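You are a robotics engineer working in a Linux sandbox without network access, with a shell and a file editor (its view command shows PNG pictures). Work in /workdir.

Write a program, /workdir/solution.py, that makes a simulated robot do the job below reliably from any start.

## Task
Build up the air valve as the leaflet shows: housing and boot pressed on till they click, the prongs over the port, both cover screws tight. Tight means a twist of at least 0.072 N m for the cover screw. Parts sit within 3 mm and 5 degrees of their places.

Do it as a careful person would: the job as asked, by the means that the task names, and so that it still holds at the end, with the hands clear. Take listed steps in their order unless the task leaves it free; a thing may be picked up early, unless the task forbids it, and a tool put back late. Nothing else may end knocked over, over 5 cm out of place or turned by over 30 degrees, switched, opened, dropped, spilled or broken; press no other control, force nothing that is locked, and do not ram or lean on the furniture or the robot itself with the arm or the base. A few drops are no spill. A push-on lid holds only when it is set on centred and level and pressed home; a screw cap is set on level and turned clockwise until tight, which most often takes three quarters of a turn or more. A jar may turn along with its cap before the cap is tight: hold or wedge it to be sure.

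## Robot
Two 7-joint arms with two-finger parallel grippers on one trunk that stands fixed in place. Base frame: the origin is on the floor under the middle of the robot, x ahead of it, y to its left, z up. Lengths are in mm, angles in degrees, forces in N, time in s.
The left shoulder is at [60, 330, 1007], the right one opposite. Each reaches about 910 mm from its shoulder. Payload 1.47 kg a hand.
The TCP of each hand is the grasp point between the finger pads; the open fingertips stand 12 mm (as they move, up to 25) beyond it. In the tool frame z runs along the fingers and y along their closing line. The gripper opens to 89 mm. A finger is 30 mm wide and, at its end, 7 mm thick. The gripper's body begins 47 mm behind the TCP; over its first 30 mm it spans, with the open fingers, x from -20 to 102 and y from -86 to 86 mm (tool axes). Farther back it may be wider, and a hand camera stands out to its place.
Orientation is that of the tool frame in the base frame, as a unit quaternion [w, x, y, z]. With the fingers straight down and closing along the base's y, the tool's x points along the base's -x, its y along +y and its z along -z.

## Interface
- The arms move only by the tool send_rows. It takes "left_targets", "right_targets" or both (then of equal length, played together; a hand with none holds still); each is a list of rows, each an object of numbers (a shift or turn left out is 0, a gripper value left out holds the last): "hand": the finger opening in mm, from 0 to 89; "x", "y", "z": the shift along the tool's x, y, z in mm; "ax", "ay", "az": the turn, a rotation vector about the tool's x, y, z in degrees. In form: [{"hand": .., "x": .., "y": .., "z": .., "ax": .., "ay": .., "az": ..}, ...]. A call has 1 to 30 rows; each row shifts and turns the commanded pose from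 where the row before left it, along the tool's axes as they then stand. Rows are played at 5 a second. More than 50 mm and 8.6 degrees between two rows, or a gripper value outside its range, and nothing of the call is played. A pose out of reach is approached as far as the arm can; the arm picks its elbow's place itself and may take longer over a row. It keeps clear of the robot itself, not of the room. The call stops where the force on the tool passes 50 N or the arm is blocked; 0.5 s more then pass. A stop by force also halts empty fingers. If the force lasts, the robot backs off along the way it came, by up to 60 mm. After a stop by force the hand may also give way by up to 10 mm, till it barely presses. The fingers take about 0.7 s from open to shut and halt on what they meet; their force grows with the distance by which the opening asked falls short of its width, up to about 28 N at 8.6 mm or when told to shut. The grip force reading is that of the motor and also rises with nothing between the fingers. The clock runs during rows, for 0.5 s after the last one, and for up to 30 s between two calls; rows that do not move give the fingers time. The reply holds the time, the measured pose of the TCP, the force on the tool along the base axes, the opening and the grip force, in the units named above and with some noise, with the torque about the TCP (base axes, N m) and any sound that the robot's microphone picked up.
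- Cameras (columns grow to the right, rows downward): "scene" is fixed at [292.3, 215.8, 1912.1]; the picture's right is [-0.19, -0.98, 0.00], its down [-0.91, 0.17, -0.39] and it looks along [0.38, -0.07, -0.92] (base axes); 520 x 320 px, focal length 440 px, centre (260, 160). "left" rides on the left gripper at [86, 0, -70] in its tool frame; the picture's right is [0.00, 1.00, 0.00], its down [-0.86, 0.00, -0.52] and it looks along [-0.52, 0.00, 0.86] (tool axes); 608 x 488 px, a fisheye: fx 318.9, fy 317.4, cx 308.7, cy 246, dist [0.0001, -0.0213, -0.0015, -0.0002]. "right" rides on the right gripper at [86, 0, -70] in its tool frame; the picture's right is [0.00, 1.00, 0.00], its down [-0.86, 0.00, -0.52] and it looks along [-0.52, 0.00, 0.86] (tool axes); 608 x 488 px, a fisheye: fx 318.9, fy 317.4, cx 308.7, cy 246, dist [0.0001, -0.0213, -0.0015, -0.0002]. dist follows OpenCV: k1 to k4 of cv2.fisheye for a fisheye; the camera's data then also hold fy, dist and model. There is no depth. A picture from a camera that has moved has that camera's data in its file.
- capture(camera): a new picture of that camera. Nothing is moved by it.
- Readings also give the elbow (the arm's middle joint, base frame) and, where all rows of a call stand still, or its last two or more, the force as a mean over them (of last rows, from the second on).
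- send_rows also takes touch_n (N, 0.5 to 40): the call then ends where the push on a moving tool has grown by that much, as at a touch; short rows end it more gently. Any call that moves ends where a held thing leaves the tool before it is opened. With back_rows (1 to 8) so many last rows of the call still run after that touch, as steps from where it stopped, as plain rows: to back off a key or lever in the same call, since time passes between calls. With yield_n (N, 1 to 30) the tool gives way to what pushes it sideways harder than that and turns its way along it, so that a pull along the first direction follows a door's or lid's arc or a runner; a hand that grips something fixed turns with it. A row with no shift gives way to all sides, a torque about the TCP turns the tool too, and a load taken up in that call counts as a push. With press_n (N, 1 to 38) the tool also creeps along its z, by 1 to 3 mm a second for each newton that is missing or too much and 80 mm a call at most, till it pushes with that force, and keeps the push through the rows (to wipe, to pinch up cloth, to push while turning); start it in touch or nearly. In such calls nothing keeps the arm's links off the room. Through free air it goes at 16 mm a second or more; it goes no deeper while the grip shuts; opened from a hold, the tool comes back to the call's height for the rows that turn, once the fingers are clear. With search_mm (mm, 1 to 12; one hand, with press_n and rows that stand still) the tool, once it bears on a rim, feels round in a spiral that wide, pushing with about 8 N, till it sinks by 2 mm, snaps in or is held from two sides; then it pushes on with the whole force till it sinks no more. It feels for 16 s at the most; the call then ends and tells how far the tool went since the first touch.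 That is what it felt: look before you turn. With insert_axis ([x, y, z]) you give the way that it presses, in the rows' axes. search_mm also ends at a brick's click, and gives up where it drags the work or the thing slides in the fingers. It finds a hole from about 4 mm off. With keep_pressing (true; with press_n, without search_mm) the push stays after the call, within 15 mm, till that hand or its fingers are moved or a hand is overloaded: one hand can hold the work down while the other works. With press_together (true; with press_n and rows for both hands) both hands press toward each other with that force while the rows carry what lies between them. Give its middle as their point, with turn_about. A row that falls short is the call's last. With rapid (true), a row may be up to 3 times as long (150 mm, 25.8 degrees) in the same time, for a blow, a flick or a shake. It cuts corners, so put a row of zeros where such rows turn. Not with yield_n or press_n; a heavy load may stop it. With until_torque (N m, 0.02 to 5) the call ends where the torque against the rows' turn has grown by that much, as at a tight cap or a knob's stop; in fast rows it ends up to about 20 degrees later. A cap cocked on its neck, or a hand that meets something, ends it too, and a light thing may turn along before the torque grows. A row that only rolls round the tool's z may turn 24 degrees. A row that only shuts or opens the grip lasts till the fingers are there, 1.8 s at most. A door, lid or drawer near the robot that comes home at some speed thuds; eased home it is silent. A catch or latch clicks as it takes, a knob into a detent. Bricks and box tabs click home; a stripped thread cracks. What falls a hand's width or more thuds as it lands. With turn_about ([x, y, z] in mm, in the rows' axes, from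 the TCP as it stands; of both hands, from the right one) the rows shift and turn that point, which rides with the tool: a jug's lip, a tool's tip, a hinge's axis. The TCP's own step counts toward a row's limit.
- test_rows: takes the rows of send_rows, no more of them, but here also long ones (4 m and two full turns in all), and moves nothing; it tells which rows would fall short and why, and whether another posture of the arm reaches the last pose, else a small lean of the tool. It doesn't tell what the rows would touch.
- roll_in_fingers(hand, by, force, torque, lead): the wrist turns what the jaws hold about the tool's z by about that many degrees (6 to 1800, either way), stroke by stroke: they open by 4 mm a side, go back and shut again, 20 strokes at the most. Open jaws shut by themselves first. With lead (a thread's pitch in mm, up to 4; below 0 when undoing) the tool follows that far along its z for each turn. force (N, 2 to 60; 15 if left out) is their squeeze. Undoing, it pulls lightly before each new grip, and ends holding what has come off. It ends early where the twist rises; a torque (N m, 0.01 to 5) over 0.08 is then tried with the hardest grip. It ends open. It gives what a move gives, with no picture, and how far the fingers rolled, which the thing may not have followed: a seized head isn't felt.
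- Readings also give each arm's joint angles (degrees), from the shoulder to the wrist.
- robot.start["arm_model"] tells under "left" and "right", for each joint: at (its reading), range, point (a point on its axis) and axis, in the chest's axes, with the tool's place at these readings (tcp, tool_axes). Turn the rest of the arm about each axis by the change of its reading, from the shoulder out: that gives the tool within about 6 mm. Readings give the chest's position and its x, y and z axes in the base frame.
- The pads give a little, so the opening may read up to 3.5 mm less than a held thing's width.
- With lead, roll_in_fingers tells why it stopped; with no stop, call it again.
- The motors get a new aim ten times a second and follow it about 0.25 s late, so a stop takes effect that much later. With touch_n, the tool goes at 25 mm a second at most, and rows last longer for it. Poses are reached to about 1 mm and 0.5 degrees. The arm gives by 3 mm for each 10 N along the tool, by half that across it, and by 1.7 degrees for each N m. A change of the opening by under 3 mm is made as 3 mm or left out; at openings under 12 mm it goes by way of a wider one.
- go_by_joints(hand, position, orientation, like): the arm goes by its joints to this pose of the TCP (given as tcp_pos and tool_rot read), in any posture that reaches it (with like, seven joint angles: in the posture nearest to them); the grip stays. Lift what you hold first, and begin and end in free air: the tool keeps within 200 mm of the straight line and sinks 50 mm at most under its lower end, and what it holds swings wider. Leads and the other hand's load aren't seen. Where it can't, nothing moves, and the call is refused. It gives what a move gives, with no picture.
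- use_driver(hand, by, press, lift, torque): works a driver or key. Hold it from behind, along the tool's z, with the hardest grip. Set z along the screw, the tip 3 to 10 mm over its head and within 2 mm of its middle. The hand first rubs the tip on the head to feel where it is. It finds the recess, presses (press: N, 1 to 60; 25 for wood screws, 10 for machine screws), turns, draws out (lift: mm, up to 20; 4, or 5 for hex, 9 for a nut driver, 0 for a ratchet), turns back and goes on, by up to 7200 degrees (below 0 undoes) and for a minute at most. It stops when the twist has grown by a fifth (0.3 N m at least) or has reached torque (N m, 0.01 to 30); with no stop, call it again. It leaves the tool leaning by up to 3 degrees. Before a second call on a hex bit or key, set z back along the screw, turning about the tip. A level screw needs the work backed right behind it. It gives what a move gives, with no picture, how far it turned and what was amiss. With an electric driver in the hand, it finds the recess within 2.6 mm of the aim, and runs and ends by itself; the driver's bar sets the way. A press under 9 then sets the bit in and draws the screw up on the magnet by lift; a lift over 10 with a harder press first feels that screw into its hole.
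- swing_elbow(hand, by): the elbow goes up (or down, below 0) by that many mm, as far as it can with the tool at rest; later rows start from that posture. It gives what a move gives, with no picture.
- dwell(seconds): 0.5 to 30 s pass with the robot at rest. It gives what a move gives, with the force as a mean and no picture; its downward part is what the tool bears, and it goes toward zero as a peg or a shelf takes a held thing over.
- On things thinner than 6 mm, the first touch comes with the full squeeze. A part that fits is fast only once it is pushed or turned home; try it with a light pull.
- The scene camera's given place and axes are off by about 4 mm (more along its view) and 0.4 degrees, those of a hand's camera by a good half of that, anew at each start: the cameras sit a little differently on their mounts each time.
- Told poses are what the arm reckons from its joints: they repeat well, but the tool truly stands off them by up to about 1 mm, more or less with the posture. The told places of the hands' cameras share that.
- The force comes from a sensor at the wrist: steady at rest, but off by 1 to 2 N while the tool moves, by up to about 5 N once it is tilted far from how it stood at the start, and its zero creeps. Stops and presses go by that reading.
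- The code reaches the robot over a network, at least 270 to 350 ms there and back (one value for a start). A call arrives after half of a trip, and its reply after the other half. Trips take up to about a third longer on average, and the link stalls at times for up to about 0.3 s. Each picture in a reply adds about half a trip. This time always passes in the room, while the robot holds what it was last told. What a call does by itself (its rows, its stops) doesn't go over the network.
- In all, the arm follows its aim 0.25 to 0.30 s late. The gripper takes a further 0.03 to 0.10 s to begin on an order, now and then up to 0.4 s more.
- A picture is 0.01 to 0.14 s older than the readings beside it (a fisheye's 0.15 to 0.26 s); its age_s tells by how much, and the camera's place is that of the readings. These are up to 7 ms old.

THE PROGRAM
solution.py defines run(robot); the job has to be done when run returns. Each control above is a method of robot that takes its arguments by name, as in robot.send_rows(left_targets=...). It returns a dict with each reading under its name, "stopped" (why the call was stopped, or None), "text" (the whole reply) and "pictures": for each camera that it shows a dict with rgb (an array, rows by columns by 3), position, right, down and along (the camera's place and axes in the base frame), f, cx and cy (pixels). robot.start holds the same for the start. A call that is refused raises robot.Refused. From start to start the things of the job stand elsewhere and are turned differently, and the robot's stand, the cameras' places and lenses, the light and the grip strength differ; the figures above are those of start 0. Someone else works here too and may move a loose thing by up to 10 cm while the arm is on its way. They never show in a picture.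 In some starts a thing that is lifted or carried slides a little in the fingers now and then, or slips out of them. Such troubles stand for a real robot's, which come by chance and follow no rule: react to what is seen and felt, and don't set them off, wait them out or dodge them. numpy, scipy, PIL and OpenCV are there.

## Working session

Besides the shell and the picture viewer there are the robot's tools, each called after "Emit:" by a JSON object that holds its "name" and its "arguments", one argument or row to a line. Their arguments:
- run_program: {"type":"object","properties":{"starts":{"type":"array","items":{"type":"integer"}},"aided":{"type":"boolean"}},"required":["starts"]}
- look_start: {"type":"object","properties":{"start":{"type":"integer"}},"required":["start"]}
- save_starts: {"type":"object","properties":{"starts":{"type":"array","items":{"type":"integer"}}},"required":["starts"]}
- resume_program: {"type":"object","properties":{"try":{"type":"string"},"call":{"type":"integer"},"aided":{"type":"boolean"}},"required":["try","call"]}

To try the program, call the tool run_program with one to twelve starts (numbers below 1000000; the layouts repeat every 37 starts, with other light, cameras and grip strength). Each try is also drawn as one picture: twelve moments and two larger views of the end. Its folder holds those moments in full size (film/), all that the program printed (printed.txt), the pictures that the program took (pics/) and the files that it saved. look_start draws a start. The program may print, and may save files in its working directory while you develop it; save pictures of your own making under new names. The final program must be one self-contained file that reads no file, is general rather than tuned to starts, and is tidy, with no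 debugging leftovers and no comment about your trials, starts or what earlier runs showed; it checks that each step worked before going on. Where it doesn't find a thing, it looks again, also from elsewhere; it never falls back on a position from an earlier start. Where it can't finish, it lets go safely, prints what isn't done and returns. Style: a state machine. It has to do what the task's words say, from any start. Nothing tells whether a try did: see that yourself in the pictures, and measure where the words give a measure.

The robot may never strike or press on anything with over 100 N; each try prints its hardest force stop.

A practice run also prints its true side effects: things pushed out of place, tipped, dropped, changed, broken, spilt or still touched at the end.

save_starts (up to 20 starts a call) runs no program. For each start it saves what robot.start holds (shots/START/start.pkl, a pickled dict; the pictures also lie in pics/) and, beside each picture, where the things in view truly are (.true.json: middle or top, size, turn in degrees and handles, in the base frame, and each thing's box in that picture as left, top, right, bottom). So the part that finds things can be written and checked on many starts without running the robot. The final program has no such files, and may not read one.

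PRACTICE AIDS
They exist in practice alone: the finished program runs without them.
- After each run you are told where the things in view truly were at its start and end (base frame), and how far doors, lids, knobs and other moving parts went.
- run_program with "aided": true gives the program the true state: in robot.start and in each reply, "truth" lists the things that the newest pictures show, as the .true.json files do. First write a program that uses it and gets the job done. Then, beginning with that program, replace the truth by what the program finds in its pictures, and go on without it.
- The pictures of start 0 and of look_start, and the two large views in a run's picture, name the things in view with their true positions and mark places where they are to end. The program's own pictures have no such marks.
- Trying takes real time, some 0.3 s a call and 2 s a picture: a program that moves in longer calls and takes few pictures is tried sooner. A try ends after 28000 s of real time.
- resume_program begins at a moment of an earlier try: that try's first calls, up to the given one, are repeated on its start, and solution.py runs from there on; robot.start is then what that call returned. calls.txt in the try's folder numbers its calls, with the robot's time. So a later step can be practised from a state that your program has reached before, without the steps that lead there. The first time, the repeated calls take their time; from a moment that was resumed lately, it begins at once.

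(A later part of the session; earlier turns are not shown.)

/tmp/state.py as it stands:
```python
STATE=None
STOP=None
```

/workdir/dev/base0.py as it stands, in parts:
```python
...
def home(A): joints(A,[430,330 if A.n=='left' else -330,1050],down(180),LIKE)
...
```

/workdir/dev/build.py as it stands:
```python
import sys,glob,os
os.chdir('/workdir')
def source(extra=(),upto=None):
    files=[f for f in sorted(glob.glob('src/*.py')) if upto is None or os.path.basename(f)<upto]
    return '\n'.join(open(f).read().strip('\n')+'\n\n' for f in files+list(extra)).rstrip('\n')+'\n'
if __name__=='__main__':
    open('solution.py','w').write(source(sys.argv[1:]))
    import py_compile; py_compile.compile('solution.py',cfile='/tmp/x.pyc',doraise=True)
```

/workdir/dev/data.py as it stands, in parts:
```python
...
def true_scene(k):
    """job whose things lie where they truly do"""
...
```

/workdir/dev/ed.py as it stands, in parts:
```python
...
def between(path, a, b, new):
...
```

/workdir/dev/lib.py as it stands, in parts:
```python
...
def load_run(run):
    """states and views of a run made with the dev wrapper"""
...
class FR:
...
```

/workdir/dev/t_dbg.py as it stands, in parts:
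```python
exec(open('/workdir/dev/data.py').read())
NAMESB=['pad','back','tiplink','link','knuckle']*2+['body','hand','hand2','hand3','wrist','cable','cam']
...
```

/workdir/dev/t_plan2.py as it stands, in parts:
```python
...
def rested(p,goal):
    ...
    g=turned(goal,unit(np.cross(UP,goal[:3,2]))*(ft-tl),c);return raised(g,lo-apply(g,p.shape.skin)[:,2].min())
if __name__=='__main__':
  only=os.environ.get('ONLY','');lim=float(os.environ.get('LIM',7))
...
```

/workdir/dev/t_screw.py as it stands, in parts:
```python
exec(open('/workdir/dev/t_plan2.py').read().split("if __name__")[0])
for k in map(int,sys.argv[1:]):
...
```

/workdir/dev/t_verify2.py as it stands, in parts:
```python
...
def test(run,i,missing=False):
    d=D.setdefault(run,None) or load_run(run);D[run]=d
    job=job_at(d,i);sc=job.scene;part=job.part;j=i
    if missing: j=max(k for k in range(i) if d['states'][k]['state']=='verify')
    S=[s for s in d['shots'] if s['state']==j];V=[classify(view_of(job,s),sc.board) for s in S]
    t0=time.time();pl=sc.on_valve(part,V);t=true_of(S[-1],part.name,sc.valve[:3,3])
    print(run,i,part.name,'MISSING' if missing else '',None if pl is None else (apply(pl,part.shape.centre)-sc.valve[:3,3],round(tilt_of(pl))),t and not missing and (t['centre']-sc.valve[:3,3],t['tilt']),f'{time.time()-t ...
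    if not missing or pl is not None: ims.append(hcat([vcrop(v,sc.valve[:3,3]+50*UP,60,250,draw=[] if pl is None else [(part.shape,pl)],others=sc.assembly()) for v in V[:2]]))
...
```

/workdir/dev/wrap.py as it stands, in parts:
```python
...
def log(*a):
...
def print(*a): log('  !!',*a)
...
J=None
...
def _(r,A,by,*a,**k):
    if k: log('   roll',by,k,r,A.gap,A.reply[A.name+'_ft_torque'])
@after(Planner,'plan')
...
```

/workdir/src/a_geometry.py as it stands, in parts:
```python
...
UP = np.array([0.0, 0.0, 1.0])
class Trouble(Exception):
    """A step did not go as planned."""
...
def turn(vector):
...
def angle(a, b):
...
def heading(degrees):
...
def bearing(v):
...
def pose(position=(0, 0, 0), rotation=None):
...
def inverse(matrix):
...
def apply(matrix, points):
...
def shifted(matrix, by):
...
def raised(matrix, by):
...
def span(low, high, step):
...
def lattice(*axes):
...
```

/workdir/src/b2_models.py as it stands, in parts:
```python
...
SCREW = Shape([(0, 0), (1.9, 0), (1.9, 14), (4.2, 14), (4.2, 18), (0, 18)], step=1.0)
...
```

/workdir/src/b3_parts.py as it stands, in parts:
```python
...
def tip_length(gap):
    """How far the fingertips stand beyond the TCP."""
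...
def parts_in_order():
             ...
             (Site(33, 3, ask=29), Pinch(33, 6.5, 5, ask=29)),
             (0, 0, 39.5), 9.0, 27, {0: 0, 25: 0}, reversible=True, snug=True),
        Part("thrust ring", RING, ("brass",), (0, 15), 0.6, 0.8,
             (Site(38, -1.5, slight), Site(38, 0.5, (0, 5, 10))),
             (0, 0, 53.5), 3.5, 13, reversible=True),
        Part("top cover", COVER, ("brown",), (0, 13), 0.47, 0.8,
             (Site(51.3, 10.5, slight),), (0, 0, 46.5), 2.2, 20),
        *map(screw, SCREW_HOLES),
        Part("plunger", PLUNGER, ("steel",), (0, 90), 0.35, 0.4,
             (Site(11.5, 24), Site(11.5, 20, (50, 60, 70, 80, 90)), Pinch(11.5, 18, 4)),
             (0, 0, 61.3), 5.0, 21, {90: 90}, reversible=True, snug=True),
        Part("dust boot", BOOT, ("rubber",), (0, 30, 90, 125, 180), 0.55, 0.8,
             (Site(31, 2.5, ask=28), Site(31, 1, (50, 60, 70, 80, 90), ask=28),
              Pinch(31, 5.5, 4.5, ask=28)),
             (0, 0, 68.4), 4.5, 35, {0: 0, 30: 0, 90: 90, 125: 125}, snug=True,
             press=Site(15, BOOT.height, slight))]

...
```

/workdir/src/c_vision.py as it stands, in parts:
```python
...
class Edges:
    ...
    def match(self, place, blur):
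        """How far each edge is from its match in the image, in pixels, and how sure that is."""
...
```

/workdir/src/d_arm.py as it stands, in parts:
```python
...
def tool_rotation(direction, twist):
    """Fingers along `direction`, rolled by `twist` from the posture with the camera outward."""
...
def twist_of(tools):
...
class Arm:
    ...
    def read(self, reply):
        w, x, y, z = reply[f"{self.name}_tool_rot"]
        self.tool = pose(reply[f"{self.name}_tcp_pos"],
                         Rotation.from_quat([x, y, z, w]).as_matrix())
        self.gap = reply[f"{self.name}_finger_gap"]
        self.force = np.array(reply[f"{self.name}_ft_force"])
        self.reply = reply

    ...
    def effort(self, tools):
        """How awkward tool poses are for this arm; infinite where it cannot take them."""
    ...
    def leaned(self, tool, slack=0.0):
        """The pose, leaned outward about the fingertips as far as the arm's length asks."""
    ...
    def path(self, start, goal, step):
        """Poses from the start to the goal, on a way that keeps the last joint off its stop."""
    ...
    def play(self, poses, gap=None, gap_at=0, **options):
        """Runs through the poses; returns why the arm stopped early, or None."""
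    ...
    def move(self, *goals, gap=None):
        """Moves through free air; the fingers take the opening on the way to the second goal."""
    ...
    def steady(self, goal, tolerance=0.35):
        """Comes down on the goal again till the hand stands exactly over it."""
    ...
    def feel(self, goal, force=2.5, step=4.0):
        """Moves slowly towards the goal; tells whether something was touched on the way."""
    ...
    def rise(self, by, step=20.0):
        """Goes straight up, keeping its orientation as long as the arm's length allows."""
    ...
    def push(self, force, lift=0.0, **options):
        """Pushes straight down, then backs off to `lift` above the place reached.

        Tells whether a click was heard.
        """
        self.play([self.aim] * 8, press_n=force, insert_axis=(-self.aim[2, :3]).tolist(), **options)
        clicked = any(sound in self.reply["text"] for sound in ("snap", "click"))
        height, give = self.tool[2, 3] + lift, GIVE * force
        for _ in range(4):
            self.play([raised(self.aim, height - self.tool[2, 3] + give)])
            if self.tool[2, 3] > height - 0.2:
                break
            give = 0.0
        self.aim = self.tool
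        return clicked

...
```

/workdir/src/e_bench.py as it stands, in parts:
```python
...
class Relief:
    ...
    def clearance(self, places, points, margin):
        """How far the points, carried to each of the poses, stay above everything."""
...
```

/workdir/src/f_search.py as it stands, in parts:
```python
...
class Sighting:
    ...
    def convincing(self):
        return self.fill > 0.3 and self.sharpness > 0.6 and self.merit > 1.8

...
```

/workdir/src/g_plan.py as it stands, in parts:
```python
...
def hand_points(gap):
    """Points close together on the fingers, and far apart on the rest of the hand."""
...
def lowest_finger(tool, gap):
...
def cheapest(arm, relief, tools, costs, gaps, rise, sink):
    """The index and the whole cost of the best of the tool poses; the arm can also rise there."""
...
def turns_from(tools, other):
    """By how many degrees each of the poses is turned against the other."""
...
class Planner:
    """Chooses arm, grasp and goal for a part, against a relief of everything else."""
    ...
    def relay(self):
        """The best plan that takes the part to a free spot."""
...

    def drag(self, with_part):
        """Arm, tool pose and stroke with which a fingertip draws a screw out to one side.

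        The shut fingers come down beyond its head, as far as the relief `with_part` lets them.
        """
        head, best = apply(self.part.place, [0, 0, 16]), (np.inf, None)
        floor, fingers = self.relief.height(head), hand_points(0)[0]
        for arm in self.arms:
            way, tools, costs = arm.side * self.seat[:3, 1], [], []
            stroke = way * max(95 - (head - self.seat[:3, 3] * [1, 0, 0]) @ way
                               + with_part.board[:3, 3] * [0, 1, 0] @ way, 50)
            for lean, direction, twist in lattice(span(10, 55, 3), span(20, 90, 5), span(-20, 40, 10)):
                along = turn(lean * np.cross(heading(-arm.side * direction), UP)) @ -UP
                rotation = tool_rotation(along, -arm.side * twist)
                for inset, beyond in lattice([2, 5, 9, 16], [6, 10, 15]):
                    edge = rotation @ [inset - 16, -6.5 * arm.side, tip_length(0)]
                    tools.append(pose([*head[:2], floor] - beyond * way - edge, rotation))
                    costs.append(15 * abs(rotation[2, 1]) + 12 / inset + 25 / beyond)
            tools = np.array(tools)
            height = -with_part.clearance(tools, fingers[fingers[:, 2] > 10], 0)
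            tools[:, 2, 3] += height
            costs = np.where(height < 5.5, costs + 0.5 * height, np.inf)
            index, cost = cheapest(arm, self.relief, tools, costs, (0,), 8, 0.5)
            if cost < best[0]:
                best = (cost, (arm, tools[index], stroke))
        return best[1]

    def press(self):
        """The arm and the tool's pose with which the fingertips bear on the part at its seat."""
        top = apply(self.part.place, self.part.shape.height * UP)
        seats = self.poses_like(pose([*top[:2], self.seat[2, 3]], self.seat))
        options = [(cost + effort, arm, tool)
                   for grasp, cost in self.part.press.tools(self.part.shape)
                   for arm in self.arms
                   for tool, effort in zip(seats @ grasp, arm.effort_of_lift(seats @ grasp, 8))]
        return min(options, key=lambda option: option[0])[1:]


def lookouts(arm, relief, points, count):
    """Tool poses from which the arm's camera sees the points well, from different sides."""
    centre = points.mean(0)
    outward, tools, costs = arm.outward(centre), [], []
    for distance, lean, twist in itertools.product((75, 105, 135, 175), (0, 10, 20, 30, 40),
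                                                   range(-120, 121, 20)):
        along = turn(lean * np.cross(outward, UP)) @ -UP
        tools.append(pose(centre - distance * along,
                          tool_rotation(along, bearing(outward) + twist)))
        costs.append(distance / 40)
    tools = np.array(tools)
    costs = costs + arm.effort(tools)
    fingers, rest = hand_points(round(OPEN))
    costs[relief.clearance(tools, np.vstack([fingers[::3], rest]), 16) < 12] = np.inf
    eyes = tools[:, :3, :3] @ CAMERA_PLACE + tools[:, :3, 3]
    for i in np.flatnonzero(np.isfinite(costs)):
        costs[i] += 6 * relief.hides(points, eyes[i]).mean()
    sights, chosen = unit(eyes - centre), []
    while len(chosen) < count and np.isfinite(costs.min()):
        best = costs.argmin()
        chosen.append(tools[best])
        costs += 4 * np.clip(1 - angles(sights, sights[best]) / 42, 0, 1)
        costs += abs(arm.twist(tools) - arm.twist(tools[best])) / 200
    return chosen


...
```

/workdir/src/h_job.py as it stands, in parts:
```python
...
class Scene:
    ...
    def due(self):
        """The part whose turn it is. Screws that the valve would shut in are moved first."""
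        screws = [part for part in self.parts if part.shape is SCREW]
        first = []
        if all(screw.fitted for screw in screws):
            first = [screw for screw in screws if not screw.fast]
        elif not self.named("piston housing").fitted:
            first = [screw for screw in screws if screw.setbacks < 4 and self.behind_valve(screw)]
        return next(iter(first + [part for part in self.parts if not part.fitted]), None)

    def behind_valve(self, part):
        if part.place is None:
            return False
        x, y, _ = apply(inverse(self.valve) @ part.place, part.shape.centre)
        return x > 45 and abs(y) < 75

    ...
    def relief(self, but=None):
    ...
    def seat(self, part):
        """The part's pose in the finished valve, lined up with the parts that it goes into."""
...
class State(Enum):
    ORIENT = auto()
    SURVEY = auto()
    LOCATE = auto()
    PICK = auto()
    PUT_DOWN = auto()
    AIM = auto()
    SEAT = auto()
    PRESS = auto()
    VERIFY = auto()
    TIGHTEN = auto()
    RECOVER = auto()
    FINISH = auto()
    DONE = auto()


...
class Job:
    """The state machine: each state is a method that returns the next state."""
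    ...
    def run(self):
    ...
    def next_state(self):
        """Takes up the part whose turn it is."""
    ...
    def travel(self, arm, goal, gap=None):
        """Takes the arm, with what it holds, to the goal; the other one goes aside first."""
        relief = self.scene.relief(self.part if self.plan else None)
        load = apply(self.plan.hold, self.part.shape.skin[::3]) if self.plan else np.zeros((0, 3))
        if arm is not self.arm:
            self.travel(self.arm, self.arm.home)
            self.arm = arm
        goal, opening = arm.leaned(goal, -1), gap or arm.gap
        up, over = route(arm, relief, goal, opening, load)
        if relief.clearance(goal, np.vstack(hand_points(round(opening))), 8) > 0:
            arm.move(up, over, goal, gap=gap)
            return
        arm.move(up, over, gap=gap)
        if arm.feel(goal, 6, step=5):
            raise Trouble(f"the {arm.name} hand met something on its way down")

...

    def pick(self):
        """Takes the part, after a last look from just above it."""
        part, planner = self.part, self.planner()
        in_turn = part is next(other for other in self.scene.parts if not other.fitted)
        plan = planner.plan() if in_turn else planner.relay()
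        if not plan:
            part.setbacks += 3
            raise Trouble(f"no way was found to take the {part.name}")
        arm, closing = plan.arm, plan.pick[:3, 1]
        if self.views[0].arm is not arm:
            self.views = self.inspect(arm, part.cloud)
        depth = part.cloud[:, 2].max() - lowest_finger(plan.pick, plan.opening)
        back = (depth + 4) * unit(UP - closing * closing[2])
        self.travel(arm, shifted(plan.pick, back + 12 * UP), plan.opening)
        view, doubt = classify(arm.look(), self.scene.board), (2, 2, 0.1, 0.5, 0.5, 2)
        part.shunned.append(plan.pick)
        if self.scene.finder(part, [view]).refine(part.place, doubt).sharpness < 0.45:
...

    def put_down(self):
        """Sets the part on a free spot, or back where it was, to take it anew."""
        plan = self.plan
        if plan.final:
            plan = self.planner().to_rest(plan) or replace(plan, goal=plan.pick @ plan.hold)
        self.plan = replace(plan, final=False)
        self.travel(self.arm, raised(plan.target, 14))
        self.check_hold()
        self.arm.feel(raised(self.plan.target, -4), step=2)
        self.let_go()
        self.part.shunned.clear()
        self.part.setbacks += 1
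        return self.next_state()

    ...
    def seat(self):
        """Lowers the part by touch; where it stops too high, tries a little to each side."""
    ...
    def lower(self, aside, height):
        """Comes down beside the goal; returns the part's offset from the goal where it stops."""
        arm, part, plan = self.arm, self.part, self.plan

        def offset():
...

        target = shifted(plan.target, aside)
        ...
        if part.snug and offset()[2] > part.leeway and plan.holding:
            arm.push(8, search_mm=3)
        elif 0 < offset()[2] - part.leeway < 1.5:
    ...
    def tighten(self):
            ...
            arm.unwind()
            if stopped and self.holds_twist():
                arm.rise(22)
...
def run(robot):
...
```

```bash
cd /workdir; cat > /tmp/e.py <<'E'
import sys;sys.path.insert(0,'dev');from ed import *
between('g','    def drag(self','    def press(self)','''    def drag(self, arm, with_screw):
        """The cost and the tool poses of a stroke that draws a screw out to the arm's side.

        The shut fingers come down beyond its head, as far as the relief `with_screw` lets them.
        """
        head, way = apply(self.part.place, [0, 0, 16]), arm.side * with_screw.board[:3, 1]
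        blades, costs, tips = [], [], hand_points(0)[0][hand_points(0)[0][:, 2] > 10]
        for lean, toward, twist in lattice(span(10, 55, 3), span(20, 90, 5), span(-20, 40, 10)):
            along = turn(lean * np.cross(heading(-arm.side * toward), UP)) @ -UP
            rotation = tool_rotation(along, -arm.side * twist)
            for inset in (2, 5, 9, 16):
                edge = rotation @ [inset - 16, -6.5 * arm.side, tip_length(0)]
                height = self.relief.height(head) - (tips @ rotation[2]).min()
                if height + edge[2] < self.relief.height(head) + 3:
                    blades.append(pose([*(head - edge)[:2], height], rotation))
                    costs.append(15 * abs(rotation[2, 1]) + 12 / inset)
        blades, best = np.array(blades), (np.inf, [])
        for beyond in (15, 10, 6):
            tools = blades - (pose(beyond * way) - np.eye(4))
            lift = -with_screw.clearance(tools, tips, 0)
            tools[:, 2, 3] += lift
            index, cost = cheapest(arm, self.relief, tools, np.where(
                lift < 4.5, costs + 0.5 * lift + 25 / beyond, np.inf), (0,), 8, 0.5)
            if cost < best[0]:
                best, above = (cost, [tools[index]]), lift[index] * UP
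        cost, stroke = best
        for distance in np.arange(5, 110 - (head - with_screw.board[:3, 3]) @ way, 15):
            if stroke:
                tools = blades + (pose(distance * way + above) - np.eye(4))
                turns = turns_from(tools, stroke[-1])
                index, _ = cheapest(arm, self.relief, tools,
                                    np.where(turns < 12, costs + turns / 6, np.inf), (0,), 8, 0.5)
                if index is None:
                    break
                stroke.append(tools[index])
        return cost + 20 / max(len(stroke) - 1, 1e-9), stroke

''')
sub('h','return x > 45 and abs(y) < 75','return x > 45 and abs(y) < (125 if x < 110 else 75)')
sub('h','screw.setbacks < 4 and self.behind_valve(screw)','screw.setbacks < 8 and self.behind_valve(screw)')
sub('h','''    PICK = auto()
''','''    DRAG = auto()
    PICK = auto()
''')
sub('h','''        if not plan:
            part.setbacks += 3
            raise Trouble(f"no way was found to take the {part.name}")
''','''        if not plan and part.shape is SCREW and self.scene.behind_valve(part):
            return State.DRAG
        if not plan:
            part.setbacks += 3
            raise Trouble(f"no way was found to take the {part.name}")
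''')
sub('h','''    def pick(self):''','''    def drag(self):
        """Draws a screw out from behind the valve, where the fingers cannot close on it."""
        screw, planner = self.part, self.planner()
        (_, stroke), arm = min(((planner.drag(arm, self.scene.relief()), arm) for arm in self.arms),
                               key=lambda option: option[0][0])
        if len(stroke) < 2:
            screw.setbacks += 3
            raise Trouble("a screw is out of the fingers' reach")
        self.travel(arm, raised(stroke[0], 20), 1)
        arm.move(raised(stroke[0], 12))
        arm.steady(raised(stroke[0], 12), 0.6)
        arm.feel(raised(stroke[0], -5), 3, step=2)
        start, excess = arm.tool, (arm.tool - stroke[0])[2, 3]
        arm.play([tool for a, b in zip([start, *stroke[1:]], stroke[1:])
                  for tool in arm.path(a if a is start else raised(a, excess), raised(b, excess), 4)],
                 touch_n=12)
        screw.place = shifted(screw.place, (arm.tool - start)[:3, 3] * [0.8, 0.8, 0])
        screw.setbacks += 1
        arm.rise(25)
        return State.LOCATE

    def pick(self):''')
E
python3 /tmp/e.py
cat > dev/t_sweep.py <<'E'
exec(open('/workdir/dev/data.py').read())
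for k in map(int,sys.argv[1:]):
    job=true_scene(k);sc=job.scene;B=sc.board[:3,3]
    for p in [p for p in sc.parts if p.shape is SCREW and sc.behind_valve(p)]:
      P=Planner(p,sc.valve,sc.relief(p),job.arms);c=apply(p.place,[0,0,16])
      for arm in job.arms:
        t0=time.time();cost,st=P.drag(arm,sc.relief())
        if not st: print(k,arm.name,'none');continue
        t=st[0];e=inverse(t)@np.r_[c,1]
        print(k,c-sc.valve[:3,3],arm.name,round(cost,1),'head in tool',e[:3],'low',round(lowest_finger(t,0)-752,1),[f"l{angle(t[:3,2],-UP):.0f} d{bearing(t[:3,2]):.0f} tw{twist_of(t):.0f} x{apply(inverse(t),c+i*15*arm.side*np.array([0,1,0]))[0]:.0f}" for i,t in enumerate(st)],f'{time.time()-t0:.0f}s',flush=True)
    if k in(27,32):
        for dy in (15,30,45,60,75):
            p=[p for p in sc.parts if p.shape is SCREW and sc.behind_valve(p)][0];old=p.place;p.place=shifted(old,[0,dy*(1 if k==27 else -1),0]);pl=Planner(p,sc.valve@pose(p.seat),sc.relief(p),job.arms).relay();print(dy,pl and (pl.arm.name,p.sites.index(pl.site),round(pl.cost,1)));p.place=old
E
export OMP_NUM_THREADS=1; python3 dev/t_sweep.py 0 27 > /tmp/a.txt 2>&1 & python3 dev/t_sweep.py 32 9  > /tmp/b.txt 2>&1; wait; cat /tmp/a.txt /tmp/b.txt
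```

```text
0 [ 97.46  -2.14 -93.97] left 9.6 head in tool [ -3.64 -15.92  26.36] low 3.7 ['l10 d-20 tw-20 x-4', 'l10 d-20 tw-20 x-4', 'l10 d-30 tw-20 x-4', 'l10 d-30 tw-20 x-4', 'l10 d-30 tw-20 x-4', 'l10 d-30 tw-20 x-4', 'l10 d-25 tw-20 x-4', 'l10 d-20 tw-20 x-4', 'l10 d-20 tw-20 x-4'] 3s
0 right none
27 [ 79.21  20.54 -93.41] left 19.6 head in tool [ -8.32 -18.47  16.15] low 1.9 ['l37 d-75 tw-10 x-8', 'l31 d-75 tw-10 x-8', 'l22 d-65 tw-10 x-8', 'l16 d-40 tw-10 x-12', 'l13 d-20 tw0 x-7', 'l13 d-35 tw-10 x-12', 'l13 d-30 tw-20 x-14'] 2s
27 right none
15 None
30 ('left', 3, np.float64(19.1))
45 ('left', 4, np.float64(12.7))
60 ('left', 8, np.float64(13.2))
75 ('left', 5, np.float64(10.4))
32 left none
32 [ 71.78  -9.38 -93.13] right 22.4 head in tool [-11.92  15.08  12.72] low 1.9 ['l49 d85 tw10 x-12', 'l43 d80 tw-0 x-10', 'l37 d80 tw-10 x-5', 'l31 d80 tw-10 x-5', 'l22 d70 tw-10 x-5', 'l13 d55 tw-10 x-5', 'l10 d30 tw-10 x-5', 'l10 d45 tw-10 x-12'] 2s
15 None
30 ('right', 4, np.float64(14.0))
45 ('right', 4, np.float64(11.5))
60 ('right', 8, np.float64(10.9))
75 ('right', 5, np.float64(9.8))
9 [ 83.18 -20.51 -92.6 ] left 27.0 head in tool [-14.01 -12.24  17.48] low 2.1 ['l49 d-85 tw-30 x-14', 'l46 d-85 tw-30 x-14', 'l40 d-85 tw-30 x-14', 'l37 d-85 tw-30 x-15', 'l43 d-90 tw-40 x-15', 'l37 d-85 tw-40 x-16', 'l28 d-85 tw-40 x-13', 'l22 d-70 tw-40 x-13', 'l19 d-45 tw-40 x-13', 'l10 d-40 tw-40 x-17'] 2s
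9 [ 83.18 -20.51 -92.6 ] right 10.3 head in tool [ 3.05 20.99 21.91] low 0.0 ['l10 d25 tw-10 x3', 'l10 d35 tw-10 x2', 'l10 d25 tw-0 x0', 'l10 d20 tw-0 x0', 'l10 d20 tw-0 x0', 'l10 d20 tw-0 x0', 'l13 d20 tw-0 x-7'] 2s
```

```bash
cd /workdir; cat > /tmp/e.py <<'E'
import sys;sys.path.insert(0,'dev');from ed import *
between('h','''        start, excess = arm.tool, (arm.tool''','''        screw.place = shifted''','''        start = arm.tool
        stroke = [start] + [raised(tool, (start - stroke[0])[2, 3]) for tool in stroke[1:]]
        arm.play([tool for ends in itertools.pairwise(stroke) for tool in arm.path(*ends, 4)],
                 touch_n=12)
''')
sub('h','raised(stroke[0], 20), 1)','raised(stroke[0], 20), 0)')
sub('h','arm.leaned(goal, -1), gap or arm.gap','arm.leaned(goal, -1), arm.gap if gap is None else gap')
E
python3 /tmp/e.py; python3 --version; sed -n '1,/#1[0-2] /p' runs/037_start35/log.txt | grep -v '^   fit d' | cut -c1-220 | head -70; grep -n -B12 -A14 'plunger is not where' runs/037_start35/log.txt | cut -c1-200
```

```text
Python 3.13.15
#0 ORIENT  call 0 t 0
   calibrate d [-1.8 -0.3  0.4] 0.62
   valve [600.   30.6 849.9] 0.07 [(array([-2.7,  2. ,  0.6]), array([0.1, 0.1, 0.2])), (array([-0.3, -0.7,  0.8]), array([-0.2,  0.1,  0.1]))]
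#1 SURVEY inlet spring call 36 t 83
    spring[145 234]t0 poppet[-98 -12]t0 gasket[-55 315]t0 housing[ 42 166]t0 spring[ 10 260]t0 piston[ 36 386]t0 buffer[  62 -252]t0 ring[  63 -318]t0 cover[  49 -150]t0 screw[133  -3]t81 screw[112  71]t30 plunger[   1 -
   cpu 30
#2 LOCATE cover screw call 61 t 128
   examine cover screw f0.18 s1.07 u0.5 t77
   examine plunger f0.07 s0.00 u0.0 t90
  !! The cover screw is not where it was.
   examine cover screw f1.05 s1.29 u0.0 t81
   at [114.   83.6 -10.1] tilt 80.7 TRUE-me [ 0.2  0.6 -0.3] tilt 80/81
#3 LOCATE cover screw call 67 t 165
   examine cover screw f0.16 s0.90 u0.0 t81
   examine plunger f-0.11 s0.00 u0.0 t0
  !! The cover screw is not where it was.
   examine cover screw f2.36 s1.09 u1.1 t71
   at [123.7  -5.4 -11.3] tilt 70.5 TRUE-me [-0.1 -0.2 -0.7] tilt 80/71
#4 LOCATE cover screw call 74 t 185
   examine cover screw f0.66 s0.92 u0.1 t82
   examine plunger f0.07 s0.00 u0.0 t90
   at [123.   -4.5 -10. ] tilt 81.6 TRUE-me [ 0.3 -0.3 -0.3] tilt 80/82
#5 PICK cover screw call 83 t 204
   RELAY(r s1 tau100 pt18 tw-12>130 o10 c6.3) ->t81 [-142.3  -79. ]
   refine 1 f0.00 s0.95 d [ 1.1  0.2 -0. ]
   refine 4 f0.50 s0.82 d [ 0.7 -0.9 -0. ]
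   feel True tool-goal [0.5 0.5 2.5] F [ 0.3 -0.3  0.8] gap 18.4
#6 PUT_DOWN cover screw call 102 t 254
   feel True tool-goal [-0.2 -0.1  3.7] F [ 0.1 -0.1  0.3] gap 8.7
#7 LOCATE cover screw call 108 t 270
   examine cover screw f1.06 s0.99 u0.0 t81
   examine plunger f0.33 s0.31 u0.0 t0
   at [113.9  84.9 -10.1] tilt 80.7 TRUE-me [ 0.6 -0.7 -0.3] tilt 80/81
#8 PICK cover screw call 115 t 288
   RELAY(l s8 tau75 pt6 tw2>-30 o10 c10.8) ->t81 [-146.2 -124.6]
   refine 1 f0.92 s1.23 d [-0.3 -0.3  0. ]
   refine 3 f1.02 s1.12 d [-0.2 -0.3  0. ]
   feel True tool-goal [ 0.6 -0.4  1.8] F [-0.4  0.6  0.1] gap 29.7
#9 PUT_DOWN cover screw call 124 t 310
   feel True tool-goal [-0.3 -0.4  3.7] F [-0.2  0.5 -0.2] gap 18.4
#10 LOCATE inlet spring call 129 t 322
294-   feel True tool-goal [ 1.1  0.5 15.9] F [ 2.   1.1 -1.6] gap 11.5
295-   feel True tool-goal [-0.4 -0.8 17.3] F [ 0.  -0.6 -0.7] gap 11.5
296-   feel True tool-goal [ 0.7  0.4 14.4] F [ 1.5 -0.3 -1.5] gap 11.5
297-   feel True tool-goal [ 0.6  0.2 17.8] F [ 1.5 -0.2 -0.4] gap 11.5
298-   in hand gap 11.5 d [-0.  -0.1  0. ] [-0.2 -0.2 -0. ] TRUE-me [-0.9  0.1  0.7] tilt 1/1
299-  !! SEAT: the plunger would not go in
300-#73 RECOVER plunger call 807 t 1860
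301-#74 PUT_DOWN plunger call 808 t 1863
302-   in hand gap 11.5 d [ 0.1 -0.1  0.2] [ 0.3 -0.2 -0.3] TRUE-me [-1.3  0.2  0.2] tilt 0/2
303-   feel True tool-goal [0.2 0.6 3.8] F [ 0.6 -0.1 -0.5] gap 11.5
304-#75 LOCATE plunger call 815 t 1885
305-   examine plunger f0.28 s1.53 u0.0 t0
306:  !! The plunger is not where it was.
307-   examine plunger f0.28 s1.54 u0.0 t0
308-   examine plunger f-0.82 s0.11 u0.0 t90
309-#76 SURVEY plunger call 824 t 1902
310-    plunger[   1 -252]t0 boot[  11 -390]t0 screwdriver[ -75 -223]t87 cloth 1275
311-#77 LOCATE plunger call 849 t 1947
312-   examine plunger f0.32 s1.45 u0.0 t0
313-   at [   1.  -251.6   -0. ] tilt 0.0 TRUE-me [-1.  -0.   0.4] tilt 0/0
314-#78 PICK plunger call 859 t 1975
315-   seat(r s0 tau0 pt0 tw10>35 o10 c0.0)
316-   refine 1 f-0.12 s1.54 d [ 0.7  0.3 -0. ]
317-   refine 4 f0.20 s1.47 d [ 0.   0.3 -0.1]
318-   feel False tool-goal [ 0.2 -0.1  0.2] F [ 0.2  0.1 -1.1] gap 21.2
319-   in hand gap 11.5 d [-0.   0.5  0.2] [ 0.6 -0.3 -0.5] TRUE-me [-1.  -0.6  0.5] tilt 1/1
320-#79 AIM plunger call 870 t 1994
```

```bash
cd /workdir; grep -h -A2 'LOCATE plunger' runs/03*/log.txt | grep 'examine' ; echo; grep -h -A3 'LOCATE cover screw' runs/03*/log.txt | grep 'examine' | paste - - | head -30
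```

```text
   examine plunger f0.48 s1.35 u12.0 t0
   examine plunger f0.39 s1.24 u0.0 t0
   examine plunger f0.33 s1.61 u1.3 t2
   examine plunger f0.34 s1.36 u0.0 t0
   examine plunger f0.28 s1.53 u0.0 t0
   examine plunger f0.32 s1.45 u0.0 t0

   examine cover screw f2.31 s1.03 u0.0 t81	   examine plunger f0.28 s0.17 u0.0 t90
   examine cover screw f2.41 s1.30 u0.5 t76	   examine plunger f0.54 s0.28 u0.0 t0
   examine cover screw f1.84 s1.05 u0.0 t81	   examine plunger f0.31 s0.19 u0.0 t90
   examine cover screw f1.85 s1.05 u0.0 t81	   examine plunger f0.20 s0.24 u0.0 t0
   examine cover screw f1.82 s1.08 u0.3 t77	   examine plunger f0.45 s0.17 u0.0 t0
   examine cover screw f1.93 s1.13 u0.2 t75	   examine plunger f0.23 s0.16 u0.0 t90
   examine cover screw f1.90 s0.95 u0.0 t81	   examine plunger f0.22 s0.19 u0.0 t0
   examine cover screw f2.24 s1.15 u0.9 t74	   examine plunger f0.06 s0.18 u0.0 t0
   examine cover screw f1.84 s1.01 u0.0 t81	   examine plunger f0.26 s0.11 u0.0 t90
   examine cover screw f1.84 s0.90 u0.0 t81	   examine plunger f0.23 s0.17 u0.0 t90
   examine cover screw f2.13 s0.95 u0.2 t87	   examine plunger f0.10 s0.27 u0.0 t90
   examine cover screw f1.97 s0.86 u0.0 t81	   examine plunger f0.15 s0.17 u0.0 t90
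   examine cover screw f2.40 s1.07 u0.0 t81	   examine plunger f0.22 s0.31 u0.0 t90
   examine cover screw f2.02 s1.19 u0.1 t79	   examine plunger f0.22 s0.19 u0.0 t0
   examine cover screw f2.51 s1.24 u0.0 t81	   examine plunger f0.82 s0.34 u0.0 t0
   examine cover screw f2.41 s1.13 u0.0 t81	   examine plunger f0.78 s0.30 u0.0 t0
   examine cover screw f2.43 s1.19 u0.0 t81	   examine plunger f0.41 s0.21 u0.0 t0
   examine cover screw f2.45 s1.28 u0.0 t82	   examine plunger f0.67 s0.24 u0.0 t0
   examine cover screw f2.46 s1.08 u0.0 t81	   examine plunger f0.57 s0.23 u0.0 t0
   examine cover screw f2.50 s1.07 u0.0 t81	   examine plunger f0.35 s0.20 u0.0 t0
   examine cover screw f2.46 s1.33 u0.4 t82	   examine plunger f0.56 s0.25 u0.0 t0
   examine cover screw f2.51 s1.28 u0.0 t81	   examine plunger f0.63 s0.38 u0.0 t0
   examine cover screw f2.45 s1.15 u0.0 t81	   examine plunger f0.58 s0.28 u0.0 t0
   examine cover screw f2.45 s1.16 u0.3 t82	   examine plunger f0.44 s0.25 u0.0 t0
   examine cover screw f2.46 s1.09 u0.0 t81	   examine plunger f0.81 s0.40 u0.8 t8
   examine cover screw f2.41 s1.04 u0.0 t81	   examine plunger f0.78 s0.34 u0.5 t7
   examine cover screw f2.46 s1.10 u0.0 t81	   examine plunger f0.78 s0.43 u0.4 t7
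   examine cover screw f2.34 s0.86 u0.0 t81	   examine plunger f1.13 s0.24 u0.0 t0
   examine cover screw f2.06 s0.89 u0.0 t81	   examine plunger f1.04 s0.28 u0.4 t2
   examine cover screw f2.31 s0.80 u0.0 t81	   examine plunger f1.07 s0.31 u0.2 t4
```

```bash
cd /workdir; cat > dev/times.py <<'E'
import sys,re,collections
for d in sys.argv[1:]:
    L=[(m[1],m[2],float(m[3])) for l in open(d+'/log.txt') if (m:=re.match(r'#\d+ (\w+) (.*) call \d+ t (\d+)',l))];T=collections.Counter();N=collections.Counter()
    for a,b in zip(L,L[1:]): T[a[0]]+=b[2]-a[2];N[a[0]]+=1
    print(d,' '.join(f'{k} {v:.0f}/{N[k]}' for k,v in T.most_common()),'total',L[-1][2])
E
python3 dev/times.py runs/037_start{12,13,35}; grep -A60 '^#.* TIGHTEN' runs/037_start35/log.txt | cut -c1-200 | head -40; free -m
```

```text
runs/037_start12 SEAT 659/15 TIGHTEN 527/3 PICK 400/18 LOCATE 324/19 VERIFY 196/15 AIM 102/15 SURVEY 91/2 ORIENT 83/1 PUT_DOWN 78/5 PRESS 52/2 RECOVER 9/4 total 2521.0
runs/037_start13 TIGHTEN 532/3 PICK 391/15 SEAT 382/14 LOCATE 231/15 VERIFY 229/16 AIM 105/15 SURVEY 94/2 ORIENT 84/1 PRESS 41/2 PUT_DOWN 31/2 RECOVER 2/1 total 2122.0
runs/037_start35 TIGHTEN 500/2 SEAT 391/14 PICK 370/16 LOCATE 332/19 VERIFY 180/15 AIM 97/14 SURVEY 90/2 ORIENT 83/1 PUT_DOWN 50/3 PRESS 47/2 RECOVER 3/1 total 2143.0
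#67 TIGHTEN cover screw call 567 t 1153
   feel True tool-goal [0.6 0.7 4.7] F [ 0.   0.9 -0.9] gap 15.6
     [576] roll_in_fingers: fingers rolled: 900.0 | strokes: 7
   feel True tool-goal [-0.1 -0.   3.6] F [ 0.2  0.7 -1. ] gap 14.7
     [583] roll_in_fingers: fingers rolled: 900.0 | strokes: 7
   feel True tool-goal [ 0.1 -0.1  3.5] F [-0.3  0.9 -1.1] gap 15.6
     [594] roll_in_fingers: fingers rolled: 408.0 | strokes: 5 | stopped: the twist at the wrist rose to the torque asked for
   feel True tool-goal [0.2 0.2 3.4] F [-0.1  0.6 -0.3] gap 14.7
     [601] send_rows: stopped in row 3 (left hand): the torque grew by the amount asked; the commanded pose is now the measured one
   roll 40 {'until_torque': 0.08} stopped in row 3 (left hand): the torque grew by the amount asked; the commanded pose is now the measured one 8.7 [-0.11, -0.01, -0.04]
#68 TIGHTEN cover screw call 605 t 1365
   feel True tool-goal [ 0.8 -0.6  5. ] F [-0.2  0.2  0.4] gap 15.6
     [615] roll_in_fingers: fingers rolled: 900.0 | strokes: 7
   feel True tool-goal [ 0.  -0.5  4.9] F [ 0.4 -0.2  0.3] gap 14.7
     [626] roll_in_fingers: fingers rolled: 880.0 | strokes: 6 | stopped: the grip shut on nothing
   feel True tool-goal [ 0.  -0.   5.2] F [-0.2  0.3  0.2] gap 16.1
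   roll 40 {'until_torque': 0.08} None 8.7 [-0.11, -0.01, -0.01]
   feel True tool-goal [-0.3 -0.3  4.9] F [ 0.1 -0.2  0.5] gap 15.6
     [640] roll_in_fingers: fingers rolled: 342.0 | strokes: 5 | stopped: it turns too hard, or the strokes slip, at about 0.07 N m
   feel True tool-goal [-0.1  0.3  5.6] F [ 0.2 -0.3  0.1] gap 15.2
   feel True tool-goal [-0.8 -0.7  4.4] F [0.5 0.3 0.2] gap 16.1
     [657] roll_in_fingers: fingers rolled: 2.0 | strokes: 3 | stopped: the twist at the wrist rose to the torque asked for
   feel True tool-goal [-0.4 -0.3  4.4] F [ 0.3 -0.3  0.4] gap 14.7
     [664] send_rows: stopped in row 6 (right hand): the torque grew by the amount asked; the commanded pose is now the measured one
   roll 40 {'until_torque': 0.08} stopped in row 6 (right hand): the torque grew by the amount asked; the commanded pose is now the measured one 8.7 [-0.06, 0.02, -0.03]
#69 LOCATE plunger call 668 t 1653
   examine plunger f0.34 s1.36 u0.0 t0
   at [   1. -252.   -0.] tilt 0.0 TRUE-me [-1.1 -0.6  0.4] tilt 0/0
#70 PICK plunger call 674 t 1664
   seat(r s0 tau0 pt0 tw10>35 o10 c0.0)
   refine 1 f-0.08 s1.43 d [ 0.6  0.3 -0. ]
   refine 3 f0.18 s1.39 d [ 0.  0. -0.]
   feel False tool-goal [-0.1  0.1  0.5] F [0.4 0.3 0.2] gap 21.6
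   in hand gap 12.0 d [0.  0.  0.1] [ 1.6 -0.3 -0.4] TRUE-me [-0.9 -0.4  0.9] tilt 1/2
#71 AIM plunger call 684 t 1681
   in hand gap 12.0 d [-0.1  0.6  0. ] [-0.8 -0.3 -0.1] TRUE-me [-0.2 -0.2 -0.1] tilt 1/1
#72 SEAT plunger call 687 t 1687
   feel True tool-goal [ 0.4 -0.7 15.9] F [ 0.8 -0.5 -0.9] gap 12.0
   feel True tool-goal [ 0.5 -0.5 16.7] F [ 1.  -0.4  0.3] gap 11.5
   feel True tool-goal [ 0.7 -0.6 15.5] F [ 1.9 -0.8 -1.4] gap 11.5
               total        used        free      shared  buff/cache   available
Mem:            3984         312        3626          13         271        3672
Swap:              0           0           0
```

```bash
cd /workdir; cat > /tmp/e.py <<'E'
import sys;sys.path.insert(0,'dev');from ed import *
sub('f','return self.fill > 0.3 and self.sharpness > 0.6 and self.merit > 1.8','''return (self.fill + max(self.sharpness - 1, 0) > 0.3 and self.sharpness > 0.6
                and self.merit > 1.8)''')
sub('b3','(0, 90), 0.35, 0.4,','(0, 90), 0.35, 0.35,')
E
python3 /tmp/e.py
cat > dev/t_smoke.py <<'E'
"""runs the state machine on a kinematic dummy with vision stubbed, to catch typos"""
exec(open('/workdir/dev/data.py').read())
import random
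k=int(sys.argv[1]);random.seed(k);job=true_scene(k);SC=job.scene
d=load_run('037_start35');S=d['shots'][20];PIC=dict(S['pic'],rgb=cv2.imread(S['png'])[...,::-1].copy())
class Dummy:
    start=FR.start
    class Refused(Exception): pass
    def __init__(s): s.T={a.name:a.home.copy() for a in job.arms};s.g={'left':89,'right':89};s.n=0
    def reply(s,stopped=None,text=''):
        r=dict(stopped=stopped,text=text);s.n+=1
        for n in s.T:
            x,y,z,w=Rotation.from_matrix(s.T[n][:3,:3]).as_quat()
            r.update({n+'_tool_rot':[w,x,y,z],n+'_tcp_pos':s.T[n][:3,3].tolist(),n+'_finger_gap':s.g[n],n+'_ft_force':[0,0,0],n+'_ft_torque':[0,0,0],f"{n} joints allow a turn about the tool's z of":[-150,170]})
        return r
    def send_rows(s,left_targets=None,right_targets=None,**o):
        n='left' if left_targets else 'right';rows=left_targets or right_targets;assert 1<=len(rows)<=30
        assert set(o)<={'touch_n','press_n','insert_axis','search_mm','until_torque','yield_n'},o
        for r in rows:
            assert all(type(v) is float for v in r.values()),r
            sh=[r[a] for a in 'xyz'];ro=[r['a'+a] for a in 'xyz'];assert np.linalg.norm(sh)<=50 and np.linalg.norm(ro)<=8.6,r
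            s.T[n]=s.T[n]@pose(sh,turn(ro))
            if 'hand' in r:
                s.g[n]=r['hand'];fr=sys._getframe(1)
                while fr and fr.f_code.co_name not in('pick','holds_twist'): fr=fr.f_back
                if fr and fr.f_code.co_name=='holds_twist': s.g[n]=max(s.g[n],8.5)
                elif fr and r['hand']==fr.f_locals['plan'].site.ask and random.random()<.93: s.g[n]=fr.f_locals['plan'].site.width-(1 if r['hand'] else 0)
        if 'touch_n' in o and CUR[0]!='drag' and random.random()<.5 and sys._getframe(3).f_code.co_name!='travel':
            s.T[n]=raised(s.T[n],random.choice([2,2,3,4,5,12]));return s.reply('touch')
        if 'until_torque' in o and random.random()<.7: return s.reply('the torque grew')
        return s.reply(text='snap' if 'press_n' in o and random.random()<.7 else '')
    def roll_in_fingers(s,**k): return s.reply(random.choice([None,'twist']))
    def go_by_joints(s,hand,**k): return s.reply()
    def capture(s,camera): return dict(pictures={camera:PIC})
R=Dummy();J=Job(R)
for a in J.arms: a.read(R.reply());a.aim=a.tool
TRUE={p:p.place for p in SC.things}
def orient(): J.scene=SC;return J.next_state()
J.orient=orient
classify=lambda v,b:v
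class Finder:
    def __init__(s,part,*a): s.part=part
    def examine(s,*a): return Sighting(s.part.place,1,1.2 if s.part is J.part else 0)
    def refine(s,pl,*a): return Sighting(pl,1,1.2)
def search(views):
    for p in SC.things:
        if p.place is None: p.place=TRUE[p]
SC.search=search
pose_in_hand=lambda sh,h,v:(h,.5)
SC.on_valve=lambda part,views: SC.seat(part)
fit=lambda sh,g,*a,**k:(g,np.ones(100))
CUR=[None]
for st in State:
    if st is not State.DONE:
        def w(f,name):
            def g():
                CUR[0]=name;print(name,J.part and J.part.name.split()[-1],end='; ',flush=True);r=f()
                if name=='put_down': exec(open('dev/t_plan2.py').read().split('\n',2)[2].split('if __name__')[0],globals());J.part.place=rested(J.part,J.part.place) if J.part and J.part.place is not None and not J.part.fitted else J.part.place
                return r
            return g
        setattr(J,st.name.lower(),w(getattr(J,st.name.lower()),st.name.lower()))
t0=time.time();J.run();print(R.n,'calls',round(time.time()-t0),'s')
E
export OMP_NUM_THREADS=1; timeout 500 python3 dev/t_smoke.py 27 > /tmp/a.txt 2>&1 & timeout 500 python3 dev/t_smoke.py 32 > /tmp/b.txt 2>&1; wait; cat /tmp/a.txt; echo; cat /tmp/b.txt
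```

```text
orient None; locate screw; pick screw; drag screw; locate screw; pick screw; put_down screw; locate spring; pick spring; aim spring; seat spring; verify spring; locate poppet; pick poppet; PICK: the fingers met something on the way to the inlet poppet
recover poppet; locate poppet; pick poppet; aim poppet; seat poppet; verify poppet; locate gasket; pick gasket; PICK: the fingers met something on the way to the fibre gasket
recover gasket; locate gasket; pick gasket; aim gasket; seat gasket; verify gasket; locate housing; pick housing; aim housing; seat housing; verify housing; press housing; verify housing; locate spring; pick spring; put_down spring; locate spring; pick spring; aim spring; seat spring; verify spring; locate piston; pick piston; aim piston; seat piston; verify piston; locate buffer; pick buffer; PICK: the fingers met something on the way to the rubber buffer
recover buffer; locate buffer; pick buffer; aim buffer; seat buffer; verify buffer; locate ring; pick ring; aim ring; seat ring; verify ring; locate cover; pick cover; aim cover; seat cover; verify cover; locate screw; pick screw; PICK: the fingers did not close well on the cover screw
recover screw; locate screw; pick screw; put_down screw; locate screw; pick screw; aim screw; seat screw; verify screw; locate screw; pick screw; PICK: no way was found to take the cover screw
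recover screw; locate screw; pick screw; PICK: no way was found to take the cover screw
recover screw; locate screw; pick screw; PICK: no way was found to take the cover screw
recover screw; survey screw; locate screw; LOCATE: there is no place to look from
recover screw; finish screw; Not done: fit the cover screw, fit the plunger, fit the dust boot, tighten the cover screw, tighten the cover screw, press home the dust boot
425 calls 79 s

orient None; locate screw; pick screw; drag screw; locate screw; pick screw; put_down screw; locate spring; pick spring; aim spring; seat spring; verify spring; locate poppet; pick poppet; aim poppet; seat poppet; verify poppet; locate gasket; pick gasket; aim gasket; seat gasket; verify gasket; locate housing; pick housing; aim housing; seat housing; verify housing; press housing; verify housing; locate spring; pick spring; put_down spring; locate spring; pick spring; aim spring; seat spring; verify spring; locate piston; pick piston; aim piston; seat piston; verify piston; locate buffer; pick buffer; PICK: the fingers met something on the way to the rubber buffer
recover buffer; locate buffer; pick buffer; PICK: the fingers met something on the way to the rubber buffer
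recover buffer; locate buffer; pick buffer; aim buffer; seat buffer; verify buffer; locate ring; pick ring; PICK: the fingers met something on the way to the thrust ring
recover ring; locate ring; pick ring; PICK: the fingers met something on the way to the thrust ring
recover ring; locate ring; pick ring; PICK: the fingers met something on the way to the thrust ring
recover ring; locate ring; pick ring; aim ring; seat ring; verify ring; locate cover; pick cover; PICK: the fingers met something on the way to the top cover
recover cover; locate cover; pick cover; aim cover; seat cover; verify cover; locate screw; pick screw; PICK: no way was found to take the cover screw
recover screw; locate screw; pick screw; PICK: no way was found to take the cover screw
recover screw; locate screw; pick screw; PICK: no way was found to take the cover screw
recover screw; survey screw; locate screw; LOCATE: there is no place to look from
recover screw; finish screw; Not done: fit the cover screw, fit the cover screw, fit the plunger, fit the dust boot, tighten the cover screw, tighten the cover screw, press home the dust boot
401 calls 64 s
```

```bash
cd /workdir; cat > /tmp/e.py <<'E'
import sys;sys.path.insert(0,'dev');from ed import *
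between('g','''    for distance, lean, twist in itertools.product((75''','''    tools = np.array(tools)
    costs = costs + arm.effort(tools)''','''    for distance, (lean, aside), twist in itertools.product(
            (75, 105, 135, 175, 220), [(0, 0), (10, 0), (20, 0), (30, 0), (40, 0), (30, 50),
                                       (30, -50)], range(-120, 121, 20)):
        along = turn(lean * np.cross(heading(bearing(outward) + aside), UP)) @ -UP
        tools.append(pose(centre - distance * along,
                          tool_rotation(along, bearing(outward) + twist)))
        costs.append(distance / 40 + abs(aside) / 50)
''')
sub('/workdir/dev/t_smoke.py',"else J.part.place\n","else J.part.place;p=TRUE and J.part;p.place=raised(p.place,-SC.relief(p).clearance(p.place,p.shape.skin,0)) if p and not p.fitted and p.place is not None else p and p.place\n")
E
python3 /tmp/e.py
export OMP_NUM_THREADS=1; timeout 500 python3 dev/t_smoke.py 27 > /tmp/a.txt 2>&1 & timeout 500 python3 dev/t_smoke.py 32 > /tmp/b.txt 2>&1; wait; tail -n 6 /tmp/a.txt; echo; tail -n 6 /tmp/b.txt
```

```text
recover buffer; locate buffer; pick buffer; aim buffer; seat buffer; verify buffer; locate ring; pick ring; aim ring; seat ring; verify ring; locate cover; pick cover; aim cover; seat cover; verify cover; locate screw; pick screw; PICK: the fingers did not close well on the cover screw
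recover screw; locate screw; pick screw; put_down screw; locate screw; pick screw; aim screw; seat screw; verify screw; locate screw; pick screw; PICK: no way was found to take the cover screw
recover screw; locate screw; pick screw; PICK: no way was found to take the cover screw
recover screw; locate screw; pick screw; PICK: no way was found to take the cover screw
recover screw; survey screw; locate screw; pick screw; drag screw; locate screw; pick screw; put_down screw; finish screw; Not done: fit the cover screw, fit the plunger, fit the dust boot, tighten the cover screw, tighten the cover screw, press home the dust boot
463 calls 128 s

recover ring; locate ring; pick ring; aim ring; seat ring; verify ring; locate cover; pick cover; PICK: the fingers met something on the way to the top cover
recover cover; locate cover; pick cover; aim cover; seat cover; verify cover; locate screw; pick screw; PICK: no way was found to take the cover screw
recover screw; locate screw; pick screw; PICK: no way was found to take the cover screw
recover screw; locate screw; pick screw; PICK: no way was found to take the cover screw
recover screw; survey screw; locate screw; pick screw; drag screw; locate screw; pick screw; put_down screw; finish screw; Not done: fit the cover screw, fit the cover screw, fit the plunger, fit the dust boot, tighten the cover screw, tighten the cover screw, press home the dust boot
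435 calls 106 s
```

```bash
cd /workdir; sed -i "s/CUR\[0\]=name;print(name,J.part and J.part.name.split()\[-1\],end/CUR[0]=name;print(name,J.part and J.part.name.split()[-1],J.part and J.part.shape is SCREW and J.part.place is not None and ((J.part.place[:3,3]-SC.board[:3,3]).round(1),round(tilt_of(J.part.place)),round(bearing(J.part.place[:3,2]))) or '',end/" dev/t_smoke.py; export OMP_NUM_THREADS=1; timeout 80 python3 dev/t_smoke.py 32 2>&1 | tr ';' '\n' | grep screw | head -20
```

```text
 locate screw (array([ 81.6, -24.4,   2. ]), 81, 108)
 pick screw (array([ 81.6, -24.4,   2. ]), 81, 108)
 drag screw (array([ 81.6, -24.4,   2. ]), 81, 108)
 locate screw (array([  84.8, -100.9,    2. ]), 81, 108)
 pick screw (array([  84.8, -100.9,    2. ]), 81, 108)
 put_down screw (array([  84.8, -100.9,    2. ]), 81, 108)
 locate screw (array([-148.1,   26.7,  -14.1]), 81, -90)
 pick screw (array([-148.1,   26.7,  -14.1]), 81, -90)
 PICK: no way was found to take the cover screw
recover screw (array([-148.1,   26.7,  -14.1]), 81, -90)
 locate screw (array([-148.1,   26.7,  -14.1]), 81, -90)
 pick screw (array([-148.1,   26.7,  -14.1]), 81, -90)
 PICK: no way was found to take the cover screw
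recover screw (array([-148.1,   26.7,  -14.1]), 81, -90)
 locate screw (array([-148.1,   26.7,  -14.1]), 81, -90)
 pick screw (array([-148.1,   26.7,  -14.1]), 81, -90)
 PICK: no way was found to take the cover screw
recover screw (array([-148.1,   26.7,  -14.1]), 81, -90)
 survey screw 
 locate screw (array([ 81.6, -24.4,   2. ]), 81, 108)
```

```bash
cd /workdir; python3 - <<'E'
s=open('dev/t_smoke.py').read()
i=s.index(";r=f()");j=s.index("                return r")
s=s[:i]+""";p=J.part;r=f()
                if name=='put_down': p.place=rested(p,p.place);p.place=raised(p.place,-SC.relief(p).clearance(p.place,p.shape.skin,0))
"""+s[j:]
s=s.replace("CUR=[None]","CUR=[None];exec(open('dev/t_plan2.py').read().split('\\n',2)[2].split('if __name__')[0])")
open('dev/t_smoke.py','w').write(s)
E
export OMP_NUM_THREADS=1; timeout 500 python3 dev/t_smoke.py 27 > /tmp/a.txt 2>&1 & timeout 500 python3 dev/t_smoke.py 32 > /tmp/b.txt 2>&1; wait; tail -n 4 /tmp/a.txt | sed 's/(array[^;]*//g'; echo; tail -n 4 /tmp/b.txt| sed 's/(array[^;]*//g'
```

```text
recover screw ; locate screw ; pick screw ; put_down screw ; locate screw ; pick screw ; aim screw ; seat screw ; verify screw ; locate screw ; pick screw ; aim screw ; seat screw ; verify screw ; tighten screw ; TIGHTEN: a screw does not get tight
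recover screw ; verify screw ; tighten screw ; tighten screw ; TIGHTEN: a screw does not get tight
recover screw ; verify screw ; tighten screw ; locate plunger ; pick plunger ; aim plunger ; seat plunger ; verify plunger ; locate boot ; pick boot ; aim boot ; seat boot ; verify boot ; press boot ; verify boot ; finish None ; The valve is built up.
604 calls 79 s

recover ring ; locate ring ; pick ring ; PICK: the fingers met something on the way to the thrust ring
recover ring ; locate ring ; pick ring ; aim ring ; seat ring ; verify ring ; locate cover ; pick cover ; PICK: the fingers met something on the way to the top cover
recover cover ; locate cover ; pick cover ; aim cover ; seat cover ; verify cover ; locate screw ; pick screw ; aim screw ; seat screw ; verify screw ; locate screw ; pick screw ; put_down screw ; locate screw ; pick screw ; aim screw ; seat screw ; verify screw ; tighten screw ; tighten screw ; locate plunger ; pick plunger ; aim plunger ; seat plunger ; verify plunger ; locate boot ; pick boot ; aim boot ; seat boot ; verify boot ; press boot ; verify boot ; finish None ; The valve is built up.
534 calls 91 s
```

```bash
cd /workdir; python3 dev/mk.py; cp -r src /tmp/src_038; (setsid nohup bash -c 'for i in $(seq 1 200); do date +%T; free -m | sed -n 2p; ps -eo rss,time,cmd --sort=-rss | head -14 | cut -c1-60; sleep 120; done' > /tmp/mon.txt 2>&1 &)
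```

```text
(no output)
```

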